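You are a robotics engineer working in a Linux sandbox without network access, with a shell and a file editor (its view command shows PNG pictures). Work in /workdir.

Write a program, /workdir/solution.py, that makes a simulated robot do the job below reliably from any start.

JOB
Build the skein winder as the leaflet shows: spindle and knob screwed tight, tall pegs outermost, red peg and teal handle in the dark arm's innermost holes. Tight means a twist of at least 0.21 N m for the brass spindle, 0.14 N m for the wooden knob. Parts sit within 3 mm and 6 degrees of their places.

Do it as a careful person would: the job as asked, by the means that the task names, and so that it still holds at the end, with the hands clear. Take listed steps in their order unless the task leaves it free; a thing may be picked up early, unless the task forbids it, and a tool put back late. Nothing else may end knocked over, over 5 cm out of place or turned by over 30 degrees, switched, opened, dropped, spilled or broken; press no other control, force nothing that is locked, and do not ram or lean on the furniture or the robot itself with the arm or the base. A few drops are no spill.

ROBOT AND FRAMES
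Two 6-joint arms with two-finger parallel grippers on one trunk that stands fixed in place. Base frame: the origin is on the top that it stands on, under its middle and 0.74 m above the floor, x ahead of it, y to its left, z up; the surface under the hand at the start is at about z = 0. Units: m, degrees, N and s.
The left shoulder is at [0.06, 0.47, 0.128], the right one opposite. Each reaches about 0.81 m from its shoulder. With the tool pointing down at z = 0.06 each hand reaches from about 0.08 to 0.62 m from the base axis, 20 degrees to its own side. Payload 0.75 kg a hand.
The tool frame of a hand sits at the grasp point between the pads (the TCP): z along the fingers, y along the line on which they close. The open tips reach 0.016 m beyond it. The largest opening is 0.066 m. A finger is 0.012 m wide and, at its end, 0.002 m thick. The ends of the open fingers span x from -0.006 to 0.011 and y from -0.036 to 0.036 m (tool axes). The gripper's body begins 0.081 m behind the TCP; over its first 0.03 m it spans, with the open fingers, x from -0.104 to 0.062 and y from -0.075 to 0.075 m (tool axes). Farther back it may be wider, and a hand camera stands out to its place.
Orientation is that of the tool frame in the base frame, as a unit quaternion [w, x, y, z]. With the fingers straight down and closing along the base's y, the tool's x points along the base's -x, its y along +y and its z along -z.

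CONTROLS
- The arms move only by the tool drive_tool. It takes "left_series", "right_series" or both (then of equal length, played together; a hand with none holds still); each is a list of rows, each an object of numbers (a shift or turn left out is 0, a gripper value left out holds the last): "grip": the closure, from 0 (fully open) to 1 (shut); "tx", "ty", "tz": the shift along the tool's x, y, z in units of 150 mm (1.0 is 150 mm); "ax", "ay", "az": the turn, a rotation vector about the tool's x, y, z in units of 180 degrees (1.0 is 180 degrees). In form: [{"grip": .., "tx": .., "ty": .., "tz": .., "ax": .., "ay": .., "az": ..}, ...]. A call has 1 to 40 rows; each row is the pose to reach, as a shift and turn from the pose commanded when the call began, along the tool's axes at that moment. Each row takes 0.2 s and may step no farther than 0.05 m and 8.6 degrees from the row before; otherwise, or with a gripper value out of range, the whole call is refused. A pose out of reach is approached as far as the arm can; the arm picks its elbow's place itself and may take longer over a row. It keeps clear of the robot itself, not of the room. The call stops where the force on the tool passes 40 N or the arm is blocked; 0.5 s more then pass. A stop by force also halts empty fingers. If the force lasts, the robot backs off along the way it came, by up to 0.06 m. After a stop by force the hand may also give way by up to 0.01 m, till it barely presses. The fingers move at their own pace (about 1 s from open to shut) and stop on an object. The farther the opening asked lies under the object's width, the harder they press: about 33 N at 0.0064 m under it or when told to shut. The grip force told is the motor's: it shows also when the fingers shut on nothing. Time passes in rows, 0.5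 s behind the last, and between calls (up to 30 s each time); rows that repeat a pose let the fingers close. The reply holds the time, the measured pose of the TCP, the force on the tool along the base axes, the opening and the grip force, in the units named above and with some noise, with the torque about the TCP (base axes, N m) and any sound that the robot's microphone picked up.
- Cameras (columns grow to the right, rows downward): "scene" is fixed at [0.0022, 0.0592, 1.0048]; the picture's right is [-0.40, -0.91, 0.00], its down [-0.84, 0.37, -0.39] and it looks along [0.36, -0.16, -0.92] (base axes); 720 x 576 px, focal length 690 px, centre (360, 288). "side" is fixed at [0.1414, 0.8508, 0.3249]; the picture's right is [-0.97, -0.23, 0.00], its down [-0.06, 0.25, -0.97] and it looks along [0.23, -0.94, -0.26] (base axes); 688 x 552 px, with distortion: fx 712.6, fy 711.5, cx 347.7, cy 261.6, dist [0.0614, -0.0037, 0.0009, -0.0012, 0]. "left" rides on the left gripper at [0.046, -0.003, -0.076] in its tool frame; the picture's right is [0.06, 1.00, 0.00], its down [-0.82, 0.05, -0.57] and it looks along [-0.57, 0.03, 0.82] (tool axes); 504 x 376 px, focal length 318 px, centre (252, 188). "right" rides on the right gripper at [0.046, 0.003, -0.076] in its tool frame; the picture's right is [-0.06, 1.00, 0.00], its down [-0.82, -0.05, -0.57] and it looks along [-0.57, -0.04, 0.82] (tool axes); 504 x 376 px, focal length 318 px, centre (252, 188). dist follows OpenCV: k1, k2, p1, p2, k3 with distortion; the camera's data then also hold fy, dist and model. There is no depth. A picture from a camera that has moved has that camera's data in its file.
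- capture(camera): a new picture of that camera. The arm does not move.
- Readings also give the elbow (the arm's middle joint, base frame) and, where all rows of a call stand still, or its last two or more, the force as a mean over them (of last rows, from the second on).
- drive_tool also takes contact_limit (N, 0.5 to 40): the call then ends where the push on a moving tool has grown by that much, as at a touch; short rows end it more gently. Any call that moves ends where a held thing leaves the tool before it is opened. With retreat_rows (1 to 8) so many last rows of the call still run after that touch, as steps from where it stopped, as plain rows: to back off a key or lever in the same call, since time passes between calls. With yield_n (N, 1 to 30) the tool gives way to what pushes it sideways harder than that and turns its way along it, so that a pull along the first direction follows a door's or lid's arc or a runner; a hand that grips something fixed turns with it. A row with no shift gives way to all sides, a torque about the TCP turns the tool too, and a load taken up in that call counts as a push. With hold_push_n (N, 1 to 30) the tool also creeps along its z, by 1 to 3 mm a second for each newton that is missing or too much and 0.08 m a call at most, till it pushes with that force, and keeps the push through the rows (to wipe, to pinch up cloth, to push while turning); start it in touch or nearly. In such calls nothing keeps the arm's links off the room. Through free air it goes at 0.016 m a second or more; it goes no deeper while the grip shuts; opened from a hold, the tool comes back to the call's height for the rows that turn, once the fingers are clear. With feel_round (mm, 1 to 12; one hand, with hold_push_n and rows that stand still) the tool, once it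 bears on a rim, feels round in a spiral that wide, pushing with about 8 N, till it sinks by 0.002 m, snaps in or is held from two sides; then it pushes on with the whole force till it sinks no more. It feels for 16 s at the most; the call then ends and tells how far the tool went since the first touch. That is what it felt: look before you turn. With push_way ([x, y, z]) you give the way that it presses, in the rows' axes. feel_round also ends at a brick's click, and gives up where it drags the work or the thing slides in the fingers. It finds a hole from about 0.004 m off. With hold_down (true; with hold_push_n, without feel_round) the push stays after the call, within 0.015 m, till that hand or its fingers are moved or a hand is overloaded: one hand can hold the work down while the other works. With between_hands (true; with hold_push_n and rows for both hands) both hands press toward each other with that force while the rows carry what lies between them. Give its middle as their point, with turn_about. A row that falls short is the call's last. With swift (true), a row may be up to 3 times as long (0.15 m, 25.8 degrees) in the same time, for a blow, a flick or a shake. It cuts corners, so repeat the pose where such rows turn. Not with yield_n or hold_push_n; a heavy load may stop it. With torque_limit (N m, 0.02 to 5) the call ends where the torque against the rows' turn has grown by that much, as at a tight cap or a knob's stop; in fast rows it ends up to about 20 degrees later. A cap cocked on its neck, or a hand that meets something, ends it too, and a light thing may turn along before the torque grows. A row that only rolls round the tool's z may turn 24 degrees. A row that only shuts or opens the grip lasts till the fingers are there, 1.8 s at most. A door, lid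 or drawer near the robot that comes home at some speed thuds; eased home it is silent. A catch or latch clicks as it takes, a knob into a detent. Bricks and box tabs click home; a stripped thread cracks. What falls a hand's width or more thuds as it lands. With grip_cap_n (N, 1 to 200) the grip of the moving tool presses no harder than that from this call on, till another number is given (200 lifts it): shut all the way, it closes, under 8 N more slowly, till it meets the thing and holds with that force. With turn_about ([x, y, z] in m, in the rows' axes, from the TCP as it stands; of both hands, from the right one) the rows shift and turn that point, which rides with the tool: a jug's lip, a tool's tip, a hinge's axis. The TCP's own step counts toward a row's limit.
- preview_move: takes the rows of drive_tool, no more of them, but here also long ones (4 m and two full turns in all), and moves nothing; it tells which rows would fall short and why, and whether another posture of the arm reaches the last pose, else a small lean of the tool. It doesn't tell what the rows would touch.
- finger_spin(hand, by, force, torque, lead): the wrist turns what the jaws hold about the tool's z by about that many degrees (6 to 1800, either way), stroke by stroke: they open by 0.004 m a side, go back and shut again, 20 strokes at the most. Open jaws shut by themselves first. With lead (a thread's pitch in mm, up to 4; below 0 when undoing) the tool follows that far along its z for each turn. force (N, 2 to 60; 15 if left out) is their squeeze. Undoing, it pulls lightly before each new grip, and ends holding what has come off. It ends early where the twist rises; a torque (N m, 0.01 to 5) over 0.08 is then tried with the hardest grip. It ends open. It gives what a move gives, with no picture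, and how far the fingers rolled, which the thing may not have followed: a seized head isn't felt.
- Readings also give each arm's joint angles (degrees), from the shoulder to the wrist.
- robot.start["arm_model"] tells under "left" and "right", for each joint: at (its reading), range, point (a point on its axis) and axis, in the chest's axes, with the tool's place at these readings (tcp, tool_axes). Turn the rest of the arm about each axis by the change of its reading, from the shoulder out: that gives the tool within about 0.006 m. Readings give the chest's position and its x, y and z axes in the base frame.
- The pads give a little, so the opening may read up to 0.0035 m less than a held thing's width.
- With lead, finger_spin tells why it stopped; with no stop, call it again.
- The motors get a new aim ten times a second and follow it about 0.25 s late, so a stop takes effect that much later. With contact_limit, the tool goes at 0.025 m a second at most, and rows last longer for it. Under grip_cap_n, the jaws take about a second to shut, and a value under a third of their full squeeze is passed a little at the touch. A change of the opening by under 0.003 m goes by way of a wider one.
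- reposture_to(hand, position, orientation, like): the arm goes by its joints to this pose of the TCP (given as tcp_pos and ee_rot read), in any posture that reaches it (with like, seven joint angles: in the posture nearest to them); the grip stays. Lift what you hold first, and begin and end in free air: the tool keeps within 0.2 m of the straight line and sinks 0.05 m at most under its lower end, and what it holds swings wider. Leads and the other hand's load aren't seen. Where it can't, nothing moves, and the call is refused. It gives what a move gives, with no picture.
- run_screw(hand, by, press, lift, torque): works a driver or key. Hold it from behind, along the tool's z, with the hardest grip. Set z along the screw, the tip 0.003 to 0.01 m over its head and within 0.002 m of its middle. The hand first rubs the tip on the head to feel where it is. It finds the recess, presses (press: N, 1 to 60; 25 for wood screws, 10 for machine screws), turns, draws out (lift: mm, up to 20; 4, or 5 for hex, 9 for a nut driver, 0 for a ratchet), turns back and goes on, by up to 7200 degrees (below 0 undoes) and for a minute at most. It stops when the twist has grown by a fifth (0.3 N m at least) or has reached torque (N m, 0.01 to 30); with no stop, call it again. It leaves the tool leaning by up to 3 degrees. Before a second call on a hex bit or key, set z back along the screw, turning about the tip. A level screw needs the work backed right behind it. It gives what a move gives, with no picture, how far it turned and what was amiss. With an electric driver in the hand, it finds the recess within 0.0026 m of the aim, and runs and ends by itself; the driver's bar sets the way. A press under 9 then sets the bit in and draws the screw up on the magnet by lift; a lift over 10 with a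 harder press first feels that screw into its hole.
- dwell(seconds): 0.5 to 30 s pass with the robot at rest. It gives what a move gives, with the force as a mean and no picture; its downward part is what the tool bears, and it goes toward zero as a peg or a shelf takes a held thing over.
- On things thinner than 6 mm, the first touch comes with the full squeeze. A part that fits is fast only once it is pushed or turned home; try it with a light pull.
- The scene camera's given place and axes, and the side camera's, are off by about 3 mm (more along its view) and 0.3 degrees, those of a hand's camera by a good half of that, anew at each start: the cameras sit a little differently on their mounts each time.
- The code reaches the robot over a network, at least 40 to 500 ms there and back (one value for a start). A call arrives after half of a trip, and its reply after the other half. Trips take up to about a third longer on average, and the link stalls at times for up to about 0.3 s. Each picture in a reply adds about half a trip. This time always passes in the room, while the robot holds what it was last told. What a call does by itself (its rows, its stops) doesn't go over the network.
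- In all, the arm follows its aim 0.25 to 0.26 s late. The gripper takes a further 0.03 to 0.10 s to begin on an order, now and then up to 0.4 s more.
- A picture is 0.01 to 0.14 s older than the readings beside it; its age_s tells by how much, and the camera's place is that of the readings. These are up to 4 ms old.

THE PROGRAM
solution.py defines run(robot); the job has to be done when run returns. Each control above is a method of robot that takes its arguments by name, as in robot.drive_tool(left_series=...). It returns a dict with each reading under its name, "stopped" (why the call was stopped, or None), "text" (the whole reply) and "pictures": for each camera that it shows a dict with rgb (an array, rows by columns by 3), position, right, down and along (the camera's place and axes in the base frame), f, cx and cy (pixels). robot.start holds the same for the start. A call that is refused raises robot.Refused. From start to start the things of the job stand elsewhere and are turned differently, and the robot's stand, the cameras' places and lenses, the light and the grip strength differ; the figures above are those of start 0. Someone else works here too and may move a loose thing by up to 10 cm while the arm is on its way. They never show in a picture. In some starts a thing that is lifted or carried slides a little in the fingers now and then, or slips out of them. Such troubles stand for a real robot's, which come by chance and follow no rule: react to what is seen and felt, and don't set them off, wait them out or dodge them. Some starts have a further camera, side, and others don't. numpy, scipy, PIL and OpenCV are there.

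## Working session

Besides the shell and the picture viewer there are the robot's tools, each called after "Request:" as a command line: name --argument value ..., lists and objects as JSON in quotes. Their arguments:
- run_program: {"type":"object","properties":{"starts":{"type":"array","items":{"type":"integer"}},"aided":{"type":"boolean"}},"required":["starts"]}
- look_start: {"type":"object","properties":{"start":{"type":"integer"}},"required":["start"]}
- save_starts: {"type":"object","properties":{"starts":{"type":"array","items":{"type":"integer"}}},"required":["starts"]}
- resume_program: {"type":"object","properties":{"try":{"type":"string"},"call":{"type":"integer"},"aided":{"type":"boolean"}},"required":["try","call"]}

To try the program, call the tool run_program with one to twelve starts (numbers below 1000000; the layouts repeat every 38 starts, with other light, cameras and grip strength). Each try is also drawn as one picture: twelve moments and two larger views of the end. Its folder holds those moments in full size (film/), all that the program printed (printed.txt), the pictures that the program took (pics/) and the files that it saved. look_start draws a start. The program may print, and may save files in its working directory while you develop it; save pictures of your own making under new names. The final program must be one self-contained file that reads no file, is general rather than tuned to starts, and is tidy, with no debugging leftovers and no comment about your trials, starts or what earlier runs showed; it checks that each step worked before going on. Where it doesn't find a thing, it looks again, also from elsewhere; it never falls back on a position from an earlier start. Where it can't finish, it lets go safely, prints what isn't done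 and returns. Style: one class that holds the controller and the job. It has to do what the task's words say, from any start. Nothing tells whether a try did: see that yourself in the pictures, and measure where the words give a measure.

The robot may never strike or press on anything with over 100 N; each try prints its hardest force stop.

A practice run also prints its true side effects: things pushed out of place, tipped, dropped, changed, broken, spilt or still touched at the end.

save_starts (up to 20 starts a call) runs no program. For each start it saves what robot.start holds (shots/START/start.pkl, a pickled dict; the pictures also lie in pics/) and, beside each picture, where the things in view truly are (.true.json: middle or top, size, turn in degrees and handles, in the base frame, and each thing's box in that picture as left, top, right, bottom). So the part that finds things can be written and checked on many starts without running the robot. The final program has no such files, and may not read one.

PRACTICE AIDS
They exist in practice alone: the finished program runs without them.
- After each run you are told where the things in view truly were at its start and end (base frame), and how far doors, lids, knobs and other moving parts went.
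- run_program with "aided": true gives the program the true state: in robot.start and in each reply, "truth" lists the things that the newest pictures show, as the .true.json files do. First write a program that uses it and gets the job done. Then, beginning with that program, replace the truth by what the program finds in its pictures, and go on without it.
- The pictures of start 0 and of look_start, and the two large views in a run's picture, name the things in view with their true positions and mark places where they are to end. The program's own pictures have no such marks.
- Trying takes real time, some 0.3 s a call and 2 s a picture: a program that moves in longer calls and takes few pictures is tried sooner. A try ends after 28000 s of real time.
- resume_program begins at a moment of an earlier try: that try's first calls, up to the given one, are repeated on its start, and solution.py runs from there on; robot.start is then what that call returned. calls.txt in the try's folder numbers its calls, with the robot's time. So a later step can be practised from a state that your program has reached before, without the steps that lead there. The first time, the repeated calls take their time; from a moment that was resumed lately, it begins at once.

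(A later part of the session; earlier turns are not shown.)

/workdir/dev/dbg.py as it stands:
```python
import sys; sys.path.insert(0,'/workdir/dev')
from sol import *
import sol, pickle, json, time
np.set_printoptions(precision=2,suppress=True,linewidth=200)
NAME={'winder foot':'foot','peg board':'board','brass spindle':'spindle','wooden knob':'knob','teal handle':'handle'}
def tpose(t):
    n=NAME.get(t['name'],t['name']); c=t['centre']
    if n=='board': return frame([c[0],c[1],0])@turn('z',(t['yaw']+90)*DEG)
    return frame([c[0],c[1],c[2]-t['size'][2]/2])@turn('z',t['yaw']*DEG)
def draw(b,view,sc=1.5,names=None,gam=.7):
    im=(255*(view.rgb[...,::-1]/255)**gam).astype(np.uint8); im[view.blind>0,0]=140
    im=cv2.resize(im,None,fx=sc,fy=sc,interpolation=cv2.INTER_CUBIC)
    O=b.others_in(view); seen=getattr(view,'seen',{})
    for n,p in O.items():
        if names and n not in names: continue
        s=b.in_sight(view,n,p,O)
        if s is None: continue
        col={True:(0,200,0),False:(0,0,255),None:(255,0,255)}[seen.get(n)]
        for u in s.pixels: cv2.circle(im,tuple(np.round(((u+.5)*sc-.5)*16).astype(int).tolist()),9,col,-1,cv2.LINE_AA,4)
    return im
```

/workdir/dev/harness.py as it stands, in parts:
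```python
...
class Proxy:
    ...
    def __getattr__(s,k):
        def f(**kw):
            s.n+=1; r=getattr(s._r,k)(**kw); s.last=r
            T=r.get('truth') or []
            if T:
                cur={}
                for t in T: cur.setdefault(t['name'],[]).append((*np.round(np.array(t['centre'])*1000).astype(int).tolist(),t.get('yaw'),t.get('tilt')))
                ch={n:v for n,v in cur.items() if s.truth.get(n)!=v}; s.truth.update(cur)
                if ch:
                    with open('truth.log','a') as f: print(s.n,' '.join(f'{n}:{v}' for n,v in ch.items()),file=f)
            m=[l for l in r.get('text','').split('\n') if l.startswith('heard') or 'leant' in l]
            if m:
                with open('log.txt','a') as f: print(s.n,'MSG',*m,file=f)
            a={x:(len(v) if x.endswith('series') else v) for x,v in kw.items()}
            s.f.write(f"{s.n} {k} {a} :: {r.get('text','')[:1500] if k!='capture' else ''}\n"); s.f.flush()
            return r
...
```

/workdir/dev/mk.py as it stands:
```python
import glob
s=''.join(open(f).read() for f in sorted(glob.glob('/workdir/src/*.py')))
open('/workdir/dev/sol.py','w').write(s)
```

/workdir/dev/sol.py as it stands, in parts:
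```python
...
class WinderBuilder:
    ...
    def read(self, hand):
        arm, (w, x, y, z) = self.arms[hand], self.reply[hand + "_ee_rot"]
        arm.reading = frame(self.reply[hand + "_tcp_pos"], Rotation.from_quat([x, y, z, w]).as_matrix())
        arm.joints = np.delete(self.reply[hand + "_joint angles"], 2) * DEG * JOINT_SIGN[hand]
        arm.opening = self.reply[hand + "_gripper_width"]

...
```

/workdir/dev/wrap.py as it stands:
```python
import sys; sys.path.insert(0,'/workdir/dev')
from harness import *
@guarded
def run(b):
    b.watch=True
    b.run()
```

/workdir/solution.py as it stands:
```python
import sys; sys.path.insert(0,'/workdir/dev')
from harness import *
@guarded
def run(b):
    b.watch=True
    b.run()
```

```bash
cd /workdir; sed -n 236,460p src/e_skill.py
```

```text
        self.arms[hand].holds = None
        self.set_fingers(hand, width + gap)

    def release(self, hand, step):
        """Leaves the held part at its place and checks by a picture how it sits."""
        name = step.part
        self.let_go(hand, step)
        if step.on:
            sunk = self.height_of(step) if name in TIGHT else 0
            tilt = 4 if name in WASHERS or name in PEGS else 1
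            self.add(name, step.on, shift(z=sunk) @ step.place @ step.spin, spread((0.5, 0.5, 2), (tilt, tilt, 0.5)))
        else:
            place = self.pose(name) @ inv(step.place @ step.spin)
            self.add(name, None, shift(*place[:2, 3]) @ turn("z", heading(place[:3, 0])) @ step.place @ step.spin,
                     np.zeros(6))
        self.shake(name)
        top = apply(self.pose(name), SHAPES[name].cloud)[:, 2].max()
        if self.tool(hand)[2, 2] > -0.9:
            self.line(hand, self.tool(hand) @ shift(z=-0.025), step=0.008)
        self.lift(hand, max(top + 0.012 - self.lowest(hand, self.tool(hand)), 0.035))
        self.confirm(hand, name)
        self.step_note("released", hand, step)
        if step.on and not self.sits(step, step.play):
            raise Setback(f"the {name} does not sit as it should")

    # ------------------------------------------------------------ steadying

    def press_poses(self, inserting):
        """The ways to hold the winder's arms down, as (cost, part, spot on it, turn of the tool).

        A peg is pressed from straight above, or at most from outside: a push from the side would cock it."""
        yaws, origin = heading(self.pose("pale arm")[:3, 0]) + np.arange(0, 360, 22.5) * DEG, np.zeros(3)
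        spots = [(0, 0.075, (0, 25, 45, 60)), (1.5 if inserting else -1.5, 0.038, (0, 10))]
        for name, (cost, radius, leans), side in itertools.product(("pale arm", "dark arm"), spots, (-1, 1)):
            for yaw, lean in itertools.product(yaws, leans):
                yield cost, name, (side * radius, 0, SHAPES[name].top), pointing(origin, yaw, lean * DEG)
        for name in TALL_PEGS.keys() & self.built if inserting else ():
            top, outward = np.array([0, 0, SHAPES[name].top]), heading((self.pose(name) - self.pose("spindle"))[:3, 3])
            inner = top - 0.002 * (inv(self.pose(name)) @ turn("z", outward))[:3, 0]
            for yaw in yaws:
                yield 1, name, top, pointing(origin, yaw)
            for side, lean in itertools.product((-1, 1), (15 * DEG, 30 * DEG)):
                yield 3 + lean, name, inner, pointing(origin, outward + side * np.pi / 2) @ turn("x", -side * lean)

    def over(self, press, height):
        """The tool pose so far over the spot to press on."""
        return frame(apply(self.pose(press.part), press.spot) + [0, 0, height]) @ press.attitude @ shift(z=-FINGER_TIP)

    def workings(self, hand, step):
        """The ways in which the hand can put its peg in, as (cost, turn of the peg, points that the arm fills)."""
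        if step is None:
            yield 0, None, cKDTree(self.body_of(hand, self.tool(hand)))
        for cost, spin in self.spins_for(hand, step) if step else []:
            if np.isfinite(cost):
                step.spin = turn("z", spin)
                body = [self.body_of(hand, self.goal_for(step, lift)) for lift in (0, 0.04)]
                yield cost, step.spin, cKDTree(np.vstack(body))

    def plan_press(self, hand, step):
        """The way to hold the winder's arms down that keeps farthest from the pegs and the other hand; or None."""
        workings, options = list(self.workings(OTHER[hand], step)), []
        pegs = {name: apply(self.pose(name), SHAPES[name].cloud) for name in PEGS if name in self.built}
        if step:
            pegs[step.part] = apply(self.pose(step.on) @ step.place, SHAPES[step.part].cloud)
        points = self.obstacles(hand, [*BARS, *pegs])
        for cost, name, spot, attitude in self.press_poses(step is not None):
            press = SimpleNamespace(part=name, spot=spot, attitude=attitude)
            goal, others = self.over(press, 0.004), np.vstack([self.fixtures, *(pegs[n] for n in pegs if n != name)])
            cost += self.stance(hand, goal, PRESS_OPENING, points)
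            if np.isinf(cost):
                continue
            room = min(self.clearance(shift(z=rise) @ goal, PRESS_OPENING, others) for rise in (-0.006, 0.04, 0.08))
            body = self.body_of(hand, goal)
            for more, spin, tree in workings if room > 0.02 else ():
                gap = min(tree.query(body, distance_upper_bound=0.07)[0].min(), 0.07)
                if gap > (0.028 if len(pegs) > 1 else 0.045):
                    total = cost + more + 80 * (0.07 - gap) + 100 * max(AMPLE_ROOM - room, 0)
                    options.append(SimpleNamespace(**vars(press), spin=spin, cost=total, gap=gap, room=room))
        return min(options, key=lambda option: option.cost, default=None)

    def steady(self, hand, step=None):
        """Presses on the winder's arms, or on a tall peg that is in, while the other hand puts a peg in.

        Left to themselves the arms tip at a touch, spring back and rattle their pegs out."""
        self.park(OTHER[hand])
        press = self.plan_press(hand, step)
        if press is None:
            self.step_note("steady NONE", hand, None)
            return False
        if step:
            step.spin = press.spin
        self.step_note("steady %s %s %.0f c%.1f g%.0f r%.0f l%.0f" % (hand[0], press.part[:2] + press.part[-1], press.spot[0] / MM, press.cost, press.gap / MM, press.room / MM, np.arccos(-press.attitude[2, 2]) / DEG), hand, None)
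        self.travel(hand, self.over(press, 0.035), PRESS_OPENING)
        self.press(hand, press)
        self.look(hand)
        return True

    def press(self, hand, press):
        """Bears on the spot under the fingertips, which tips the winder's arms as far as they go."""
        arm = self.arms[hand]
        arm.steadies, press.height = press, apply(self.pose(press.part), press.spot)[2]
        for height in (0.014, 0.006):
            self.shake(press.part)
            if press.part in PEGS:
                self.loosen(press.part, self.pose(press.part), spread(0, (1.5, 1.5, 0)))
            if self.look(hand).seen.get(press.part) is False and press.part in PEGS and height > 0.01:
                raise Setback(f"the {press.part} is not where it was")
            self.line(hand, self.over(press, height), step=0.004)
        self.trim(hand, self.over(press, 0), [0, 0, FINGER_TIP], within=0.8 * MM)
        toward = apply(inv(self.pose("spindle")) @ self.pose(press.part), press.spot) * [1, 1, 0]
        lever = np.linalg.norm(toward)
        for _ in range(25):
            depth = press.height - self.lowest(hand, self.tool(hand))
            if depth > 0.018:
                raise Setback(f"the {press.part} is not under the fingers")
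            if depth > -0.003 and arm.push > PRESS_MOMENT / lever + 3 * (depth < 0.03 * lever):
                break
            self.dip(hand, 0.003 if depth < 0 or lever < 0.1 else 0.002, step=0.002)
        self.tip_arms(np.cross([0, 0, (1.8 + 20 * lever) * DEG], toward) / lever)
        self.step_note("pressed d%.1f P%.1f" % (depth / MM, arm.push), hand, None)

    def tip_arms(self, tilt):
        spun = turn("z", heading(self.nodes["pale arm"].local[:3, 0]))
        self.add("pale arm", "spindle", screw(np.r_[0, 0, 0.041, tilt]) @ spun, spread(0.4, 1))

    def rocking(self):
        """Whether the winder moves between two pictures."""
        first = self.view_of("scene", self.robot.capture(camera="scene")["pictures"]["scene"])
        self.robot.dwell(seconds=0.5)
        second = self.view_of("scene", self.robot.capture(camera="scene")["pictures"]["scene"])
        change = cv2.GaussianBlur(first.tone - second.tone, (0, 0), 1.5)
        change = np.abs(change - np.median(change, (0, 1))).max(2)
        winder = (self.covered(second, self.built) > 0) & (second.blind == 0)
        self.step_note("stir %.3f" % np.percentile(change[winder], 98), "left", None)
        return winder.any() and np.percentile(change[winder], 98) > 0.055

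    def let_up(self, hand):
        """Eases the fingers off the winder.  A peg under them is first drawn upright, so that it does not snap back."""
        arm, press = self.arms[hand], self.arms[hand].steadies
        if press.part in PEGS and arm.push > 1 and press.height - self.lowest(hand, self.tool(hand)) < 0.016:
            self.shake(press.part)
            self.look(hand)
            tips = apply(self.tool(hand), [0, 0, FINGER_TIP])
            upright = shift(*(self.pose(press.part)[:3, 3] - tips)[:2]) @ self.tool(hand)
            self.step_note("upright %s" % ((upright - self.tool(hand))[:2, 3] / MM).round(1), hand, None)
            self.trim(hand, upright, [0, 0, FINGER_TIP], within=2.5 * MM, tries=4)
        for _ in range(6):
            if self.lowest(hand, self.tool(hand)) < press.height + 0.009:
                self.dip(hand, -0.012, step=0.001)
        self.tip_arms(np.zeros(3))
        arm.steadies = None
        self.lift(hand, 0.03)

    def calm(self):
        """Takes the steadying hand off the winder and brings its arms to rest; tells whether they were rocking."""
        for attempt in range(4):
            for hand in HANDS:
                if self.arms[hand].steadies:
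                    self.park(OTHER[hand])
                    self.let_up(hand)
            if attempt == 3 or not set(PEGS) & set(self.built) or not self.rocking():
                return attempt > 0
            self.find_winder(self.look("scene"))
            any(self.steady(hand) for hand in HANDS if not self.arms[hand].holds)

    # ------------------------------------------------------------ screwing

    def roll(self, hand, angle, step, rest=0, **options):
        """Turns the last joint alone; tells whether it got through."""
        count = int(abs(angle) / (150 * DEG)) + 1
        shares = np.pad(np.linspace(0, angle / count, int(abs(angle) / count / step) + 2)[1:], (0, rest), "edge")
        for _ in range(count):
            reply = self.robot.drive_tool(**{hand + "_series": [{"az": share / np.pi} for share in shares]}, **options)
            self.digest(hand, reply, self.arms[hand].aim @ turn("z", angle / count))
            if self.halted:
                return False
        return True

    def regrip(self, hand, step):
        """Lets go of a part that stands in its thread, winds the wrist back and grips the part again."""
        name, arm = step.part, self.arms[hand]
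        self.let_go(hand, step)
        self.add(name, step.on, step.place @ shift(z=self.height_of(step)), spread((0.3, 0.3, 1), 0.3))
        self.line(hand, shift(z=0.012) @ self.tool(hand))
        self.roll(hand, -ROLL_SPAN - arm.joints[5], 22 * DEG)
        self.shake(step.on)
        self.look(hand)
        grasp = frame(self.pose(name)[:3, 3]) @ turn("z", heading(-self.tool(hand)[:3, 0])) @ holds_on(name)[0][1]
        self.close_on(hand, grasp, (0,))
        arm.holds = name
        self.attach(name, hand + " tool")
        self.step_note("regripped", hand, step)

    def screw_home(self, hand, step):
        """Runs the held part down its thread, stroke by stroke, and tightens it; tells whether it got tight."""
        arm = self.arms[hand]
        for _ in range(14):
            self.bear(hand, 5)
            stopped = not self.roll(hand, ROLL_SPAN - arm.joints[5], 8 * DEG, torque_limit=0.1)
            self.regrip(hand, step)
            if stopped:
                if self.tighten(hand, TIGHT[step.part] + 0.11):
                    return True
                self.regrip(hand, step)
        return False

    def tighten(self, hand, twist):
        """Turns on in small steps, bearing down so that the foot cannot turn along, until the twist is reached."""
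        felt, lags = [0], []
        for count in range(25):
            if count % 5 == 0:
                self.bear(hand, 18 + 0.4 * count)
            self.roll(hand, 4 * DEG, 2 * DEG, rest=4)
            felt.append(self.reply[hand + "_ft_torque"][2])
            lags.append("%.2f/%.1f" % (felt[-1], (arm_joints(inv(frame(SHOULDER[hand])) @ self.arms[hand].aim)[5] - self.arms[hand].joints[5]) / DEG))
            if min(felt[-2:]) > twist:
                break
        self.step_note("tight %s" % " ".join(lags), hand, None)
        self.roll(hand, -twist_of(inv(self.arms[hand].reading) @ self.arms[hand].aim)[5], 2 * DEG)
        return min(felt[-2:]) > twist
```

```bash
cd /workdir; cat src/f_job.py
```

```text
    # ------------------------------------------------------------ the job

    def start_job(self):
        self.steps, self.built, self.clutter = leaflet_steps(), [], np.zeros((0, 3))
        self.tries, self.mirages = Counter(), {name: [] for name in SHAPES}
        self.last_seen, self.elusive = {}, set()
        self.fixtures = np.vstack([column(0, 0, 0.025, 0.5), column(0, 0, 0.045, 0.05)]
                                  + [column(*SHOULDER[hand][:2], *size) for hand in HANDS
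                                     for size in ((0.06, 0.16), (0.119, 0.085))])

    def survey(self, *needed):
        """Looks over the table and the winder, and searches for those of the needed things that do not show."""
        self.park_both()
        if self.calm():
            self.park_both()
        for name in PEGS:
            if name in self.built:
                self.loosen(name, self.pose(name), spread((0, 0, 0.5), (4, 4, 0)))
        view = self.look("scene")
        if self.built:
            self.find_winder(view)
        for name, seen in view.seen.items():
            if seen is False and self.nodes[name].parent is None and name not in self.built:
                self.find(view, name)
        for step in self.steps:
            if step.on in self.built:
                self.inspect(step, view.seen.get(step.part))
        self.find_all(view)
        self.map_clutter(view)
        for name in needed:
            self.search_for(name)
        self.park_both()

    def search_for(self, name):
        """Makes sure where a thing is.  The hands' cameras search the table for it, first where it was last."""
        spots = [(self.last_seen[name] * [1, 1, 0], swivel) for swivel in (60, -60) if name in self.last_seen]
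        spots += [(np.array([x, side * y, 0]), 0) for side in (1, -1) for x, y in SEARCH_SPOTS]
        while not (self.known(name) and self.examine(name)):
            if not spots:
                self.elusive.add(name)
                raise Setback(f"the {name} is nowhere to be seen")
            point, swivel = spots.pop(0)
            self.find_all(self.look_at(point, 0.28, swivel * DEG) or self.look("scene"))

    def inspect(self, step, seen):
        """Takes a close look at a part of which it is not sure whether it sits in its place on the winder."""
        name, node = step.part, self.nodes[step.part]
        off = inv(self.pose(step.on) @ step.place) @ self.pose(name)
        if name in self.built:
            sure = name not in PEGS or seen and off[2, 2] > np.cos(4 * DEG)
        else:
            sure = node.parent != step.on and not node.lost
        if sure or np.linalg.norm(off[:3, 3]) > 0.03:
            return
        lost, node.lost = node.lost, False
        if lost or name in PEGS:
            self.add(name, step.on, shift(z=0.001) @ step.place @ step.spin, spread((0.5, 0.5, 3), (4, 4, 0.5)))
        looks = []
        for swivel in self.random.uniform(-90, 0) * DEG + np.array([0, np.pi / 2]):
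            view = self.look_at(self.middle_of(name), 0.16, swivel, 30 * DEG)
            looks.append(view and (view.seen.get(name) or self.track(view, name, 2)))
        node.lost = not any(looks) and (lost or False in looks)
        self.step_note("inspected %s %s" % (name, looks), "left", step)
        if name in self.built and (node.lost or not self.sits(step, step.play)):
            self.built.remove(name)

    def calibrate(self):
        """Looks at the parts in several postures, which reveals the errors of the arms and their cameras."""
        for hand, names in (("left", ("pale arm", "cross foot", "foot", "cross foot", "pale arm")),
                            ("right", ("board", "foot", "board", "foot", "board"))):
            views = ((0.3, 0, 10), (0.22, 80, 0), (0.2, 0, 35), (0.2, -80, 15), (0.17, 0, 0))
            for name, (distance, swivel, lean) in zip(names, views):
                self.view_from(hand, self.pose(name)[:3, 3], distance, swivel * DEG, lean * DEG)
            self.park(hand)

    def crowding(self, sites, yaw, boxes, clouds):
        """How much level boxes (half lengths) at each of the sites would crowd the things that these clouds show."""
        total = 0
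        for name, cloud in clouds.items():
            cloud = cloud[cloud[:, 2] < 0.16]
            cloud = cloud[np.unique(np.round(cloud[:, :2] / 0.008) @ [1, 1000], return_index=True)[1]]
            local = np.abs((cloud[:, :2] - sites[:, None]) @ turn("z", yaw)[:2, :2])
            room = np.min([np.linalg.norm(np.maximum(local - box, 0), axis=2).min(1) for box in boxes], 0)
            moving = 0.02 if name in BARS else 0.05 if name == "spindle" else 0.3
            total += np.maximum(0.03 - room, 0) ** 2 / 0.03 + moving * (room < 0.006)
        return total

    def clouds(self, names):
        clouds = {name: apply(self.pose(name), SHAPES[name].cloud) for name in names if self.known(name)}
        return {**clouds, "room": np.vstack([self.fixtures, self.clutter])}

    def arm_crowding(self, sites, yaw):
        """How ill a heading suits the winder's arms, which turn some way along with the knob.

        They are to keep clear of things, and to end with no hole at the far side from the right shoulder."""
        clouds, boxes = self.clouds(("leaflet", *TALL_PEGS)), [(0.16, 0.025), (0.025, 0.16)]
        return (sum(self.crowding(sites, yaw - drag, boxes, clouds) for drag in (0, 25 * DEG)) / 2
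                + 0.002 * abs(np.sin(2 * (yaw - ARM_HEADING))))

    def choose_site(self):
        """Where to build: clear of other things and within easy reach of both arms."""
        sites = grid((0.17, -0.14), (0.42, 0.14), 0.01)
        left, right = (np.linalg.norm(sites - SHOULDER[hand][:2], axis=1) for hand in HANDS)
        strain = 0.05 * np.maximum(right - 0.47, 0) + 0.1 * np.maximum(left - 0.55, 0)
        strain += 13 * np.maximum(0.25 - np.linalg.norm(sites, axis=1), 0) ** 2
        sites, strain = (values[(right < 0.54) & (left < 0.62)] for values in (sites, strain))
        yaws, feet = np.arange(0, 180, 10) * DEG, [(0.11, 0.018), (0.018, 0.11)]
        strain += np.min([self.arm_crowding(sites, yaw) for yaw in yaws[:9]], 0)
        strain += sum(0.002 * (np.linalg.norm(sites - self.pose(name)[:2, 3], axis=1) < ARM_SWEEP)
                      for name in SMALL_PARTS[1:])
        others = self.clouds(SHAPES.keys() - {"foot", "cross foot", *SMALL_PARTS[1:]})
        fingers = corners((-45, -25, 25, 45), (-30, 30), (0,))
        second = {"cross foot": apply(self.pose("cross foot"), np.vstack([SHAPES["cross foot"].cloud, fingers]))}
        costs = np.array([strain + self.crowding(sites, yaw, feet, others) + self.crowding(sites, yaw, feet[:1], second)
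                          for yaw in yaws])
        yaw, site = np.unravel_index(costs.argmin(), costs.shape)
        return shift(*sites[site]) @ turn("z", yaws[yaw])

    def choose_heading(self):
        """The pose of the pale arm on the spindle."""
        spindle = self.pose("spindle")
        yaw = min(ARM_HEADING + np.arange(-90, 90, 10) * DEG,
                  key=lambda yaw: self.arm_crowding(spindle[None, :2, 3], yaw)[0] + 0.0005 * abs(yaw - ARM_HEADING))
        return shift(z=0.041) @ turn("z", yaw - heading(spindle[:3, 0]))

    def share_out_holes(self):
        """Gives the pegs their holes: first those that lie where the steadying left hand will have to be."""
        for names in (TALL_PEGS, ("red peg", "handle")):
            steps = [step for step in self.steps if step.part in names]
            holes = sorted(((step.on, step.place) for step in steps), key=lambda hole: np.linalg.norm(
                (self.pose(hole[0]) @ hole[1])[:3, 3] - SHOULDER["left"]))
            for step, hole in zip(steps, holes):
                step.on, step.place = hole

    def look_at(self, point, distance, swivel=0.0, lean=15 * DEG):
        """A picture of a point from the nearer hand that is free to take it, or None."""
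        for hand in sorted(HANDS, key=lambda side: np.linalg.norm(point - SHOULDER[side]) + bool(self.arms[side].holds)):
            self.park(OTHER[hand])
            if view := self.view_from(hand, point, distance, swivel, lean):
                return view
        return None

    def examine(self, name):
        """Takes close looks at a loose small part till they agree on how it rests; tells whether it is there."""
        if SHAPES[name].profile is None or self.nodes[name].parent is not None:
            return True
        misses = 0
        for swivel in np.array([0, 70, -70]) * DEG:
            view = self.look_at(self.middle_of(name), 0.16, swivel)
            if view is None:
                break
            was = self.pose(name)
            found = self.find(view, name)
            moved = inv(was) @ self.pose(name)
            self.step_note("examined %s %s %s" % (name, view.seen.get(name), found), "left", None)
            if found and view.seen.get(name) and np.linalg.norm(moved[:3, 3]) < 0.005 and moved[2, 2] > 0.95:
                break
            misses += not found and not view.seen.get(name)
            if misses == 2:
                self.lose(name)
                return False
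        self.last_seen[name] = self.middle_of(name)
        return True

    def free_spots(self, points, origin):
        """Spots on the table, well apart from each other: first those that have room and are near the origin."""
        spots, chosen = grid((0.12, -0.44), (0.52, 0.4), 0.02), []
        room = np.minimum(cKDTree(points[:, :2]).query(spots)[0], 0.07)
        for spot in spots[np.argsort(0.1 * np.linalg.norm(spots - origin, axis=1) - room)]:
            if len(chosen) < 14 and all(np.linalg.norm(spot - other) > 0.07 for other in chosen):
                chosen.append(spot)
        return chosen

    def resting_step(self, step):
        """A move to a free spot from which the part is easier to put in, or nearer the right way up; or None."""
        name, node, shape = step.part, self.nodes[step.part], SHAPES[step.part]
        if not self.holder_of(name) and np.isinf(self.plan_pick(fitting(name, None, self.pose(name))).cost):
            return None
        points, site = self.things([name]), (self.pose("foot") if self.built else self.steps[0].place)[:2, 3]
        if name != "foot":
            points = np.vstack([points, *(column(*site, radius, 0.01) for radius in np.arange(0.015, 0.17, 0.03))])
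        spots = self.free_spots(points, (site + self.pose(name)[:2, 3]) / 2)

        def effort(move):
            apart = distance_to(shape.box, apply(inv(move.place), points * [1, 1, 0] + [0, 0, 0.01]))
            cost = self.plan_pick(move).cost + 100 * max(0.03 - apart, 0) if apart > 0.005 else np.inf
            kept = node.parent, node.local
            if np.isfinite(cost):
                node.parent, node.local = None, move.place
                onward = step if move.place[2, 2] > 0.9 else fitting(name, None, shift(*move.place[:2, 3]))
                cost += min(self.plan_pick(onward).cost, 40)
                node.parent, node.local = kept
            return cost

        for rest in shape.rests[:1] + shape.rests[1:][-1:]:
            options = []
            for count, spot in enumerate(spots):
                if count < 5 or min(cost for cost, _ in options) > 20:
                    for yaw in np.arange(0, 360, 45 if name in BARS or rest[2, 2] < 0.9 else 360) * DEG:
                        move = fitting(name, None, shift(*spot) @ turn("z", yaw) @ rest)
                        options.append((effort(move), move))
            cost, move = min(options, key=lambda option: option[0])
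            if np.isfinite(cost):
                return move
        return None

    def take(self, step, plan):
        """Picks the part up as planned, unless it is in the hand already, and puts it where the step has it."""
        if np.isinf(plan.cost):
            raise Setback(f"the {step.part} cannot be picked up")
        self.plan_note(step.part, plan, any(step is s for s in self.steps))
        if plan.grasp is not None:
            self.grip(step.part, plan)
            self.lift(plan.hand, max(0.035, step.gate + 0.01))
            self.look(plan.hand)
        if step.on:
            self.find_winder(self.look("scene"))
            if step.part in PEGS:
                self.steady(OTHER[plan.hand], step)
        self.carry(plan.hand, step)
        self.seat(plan.hand, step)

    def set_aside(self, step):
        """Puts the part down at a free spot; tells whether there was a way to."""
        move = self.resting_step(step)
        if move:
            plan = self.plan_pick(move)
            self.take(move, plan)
            self.release(plan.hand, move)
        return bool(move)

    def make_room(self, step):
        """Sets aside the loose parts that lie where this bar is to go, or where the winder's arms will sweep."""
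        place = inv(self.target(step))
        for other in self.steps[len(self.built) + 1:]:
            name = other.part
            if self.known(name) and self.nodes[name].parent is None and not self.holder_of(step.part):
                pose = place @ self.pose(name)
                blocks = distance_to(SHAPES[step.part].box, apply(pose, SHAPES[name].cloud)) < 0.004
                if blocks or name in (*PEGS, "knob") and np.hypot(*pose[:2, 3]) < ARM_SWEEP:
                    self.search_for(name)
                    if not self.set_aside(other) and blocks:
                        raise Setback(f"the {name} is in the way")

    def prepare(self, step):
        """A plan for picking the part up; one that lies badly for that is first set down anew."""
        name = step.part
        for _ in range(3):
            if not self.examine(name):
                raise Setback(f"the {name} is not where it was")
            plan = self.plan_pick(step)
            loose_peg = name in PEGS and self.nodes[name].parent is None
            awkward = np.isinf(plan.cost) or loose_peg and plan.grasp[2, 2] > -np.cos(30 * DEG)
            if not awkward or not self.set_aside(step):
                return plan
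        return self.plan_pick(step)

    def plan_note(self, *a):
        pass

    def screw_in(self, step):
        """Sets the part into its thread, unless it is there already, and screws it tight from above."""
        name = step.part
        if self.nodes[name].parent != step.on:
            plan = self.prepare(step)
            self.take(step, plan)
            if self.tool(plan.hand)[2, 2] > -0.99:
                self.release(plan.hand, step)
        if not self.holder_of(name):
            plan = self.plan_pick(step)
            if np.isinf(plan.cost):
                raise Setback(f"the {name} cannot be gripped from above")
            self.grip(name, plan)
        hand = self.holder_of(name)
        tight = self.screw_home(hand, step)
        self.release(hand, step)
        if not tight or self.height_of(step) > 0.003:
            raise Setback(f"the {name} is not screwed home")

    def install(self, step):
        name = step.part
        there = step.on and self.nodes[name].parent == step.on
        if name in ("foot", "pale arm") and not there:
            step.place = self.choose_site() if name == "foot" else self.choose_heading()
        if name in BARS:
            self.make_room(step)
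        if name in TIGHT:
            self.screw_in(step)
        elif not (there and self.sits(step, step.play)):
            plan = self.prepare(step)
            self.take(step, plan)
            self.release(plan.hand, step)
        if step.on:
            self.add(name, step.on, step.place @ step.spin, spread(0.3, 2 if name in PEGS else 0.3))
        if name not in self.built:
            self.built.append(name)
        if name == "knob":
            self.share_out_holes()
        if self.calm():
            raise Setback("the winder was rocking")

    def back_off(self):
        """Gets both hands clear of the work, wherever they were stopped."""
        for hand, arm in self.arms.items():
            if not arm.steadies:
                if not arm.holds and arm.opening < 0.04:
                    self.set_fingers(hand, arm.opening + 0.02)
                if self.lowest(hand, self.tool(hand)) < 0.12:
                    self.lift(hand, 0.04)
        self.calm()

    def put_down(self, but=None):
        for step in self.steps:
            if step is not but and self.known(step.part) and self.holder_of(step.part):
                self.set_aside(step)

    def persist(self, action, step=None):
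        """Does something.  After a setback it looks where things are now and tries again, soon with another grip."""
        for attempt in range(8):
            try:
                if attempt:
                    self.back_off()
                if attempt and step:
                    self.survey(step.part)
                    self.put_down(but=step if attempt % 2 else None)
                return action()
            except (Setback, self.robot.Refused) as setback:
                self.step_note(f"SETBACK {setback}", "left", None)
                trouble = setback
        raise trouble

    def build(self):
        self.persist(lambda: self.survey(*BARS, "board"))
        self.persist(self.calibrate)
        self.persist(lambda: self.survey(*SMALL_PARTS))
        for _ in range(6):
            while step := next((step for step in self.steps if step.part not in self.built), None):
                self.persist(lambda: self.install(step), step)
            self.persist(self.survey)
            if not self.persist(self.calm) and len(self.built) == len(self.steps):
                return
        raise Setback("pegs keep coming out")

    def lower_loads(self):
        """The last resort for a part that cannot be set aside: it is let down where it is."""
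        for hand, arm in self.arms.items():
            for _ in range(80):
                if not arm.holds or arm.push > TOUCH:
                    break
                self.dip(hand, 0.004)
            if arm.holds:
                self.let_go(hand, fitting(arm.holds, None, None))

    def run(self):
        try:
            self.build()
        except (Setback, self.robot.Refused) as trouble:
            missing = [step.part for step in self.steps if step.part not in self.built]
            print(f"Gave up, as {trouble}. Not in place: {', '.join(missing) or 'nothing, but unchecked'}.")
            for action in (self.back_off, self.put_down, self.lower_loads, self.back_off,
                           lambda: self.park("left"), lambda: self.park("right")):
                with contextlib.suppress(Setback, self.robot.Refused):
                    action()
        else:
            print("The skein winder is built.")


def run(robot):
    WinderBuilder(robot).run()
```

```bash
cd /workdir/dev; python3 - <<'E'
s=open('harness.py').read()
s=s.replace("s.n+=1; r=getattr(s._r,k)(**kw); s.last=r\n","s.n+=1; r=getattr(s._r,k)(**kw); s.last=r\n            if r.get('t',0)>2800: raise TimeoutError('cap')\n")
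open('harness.py','w').write(s)
E
python3 mk.py; python3 -c "import harness; print('ok')"; cp -r ../src src_bak6; cmp wrap.py ../solution.py
```

```text
ok
```

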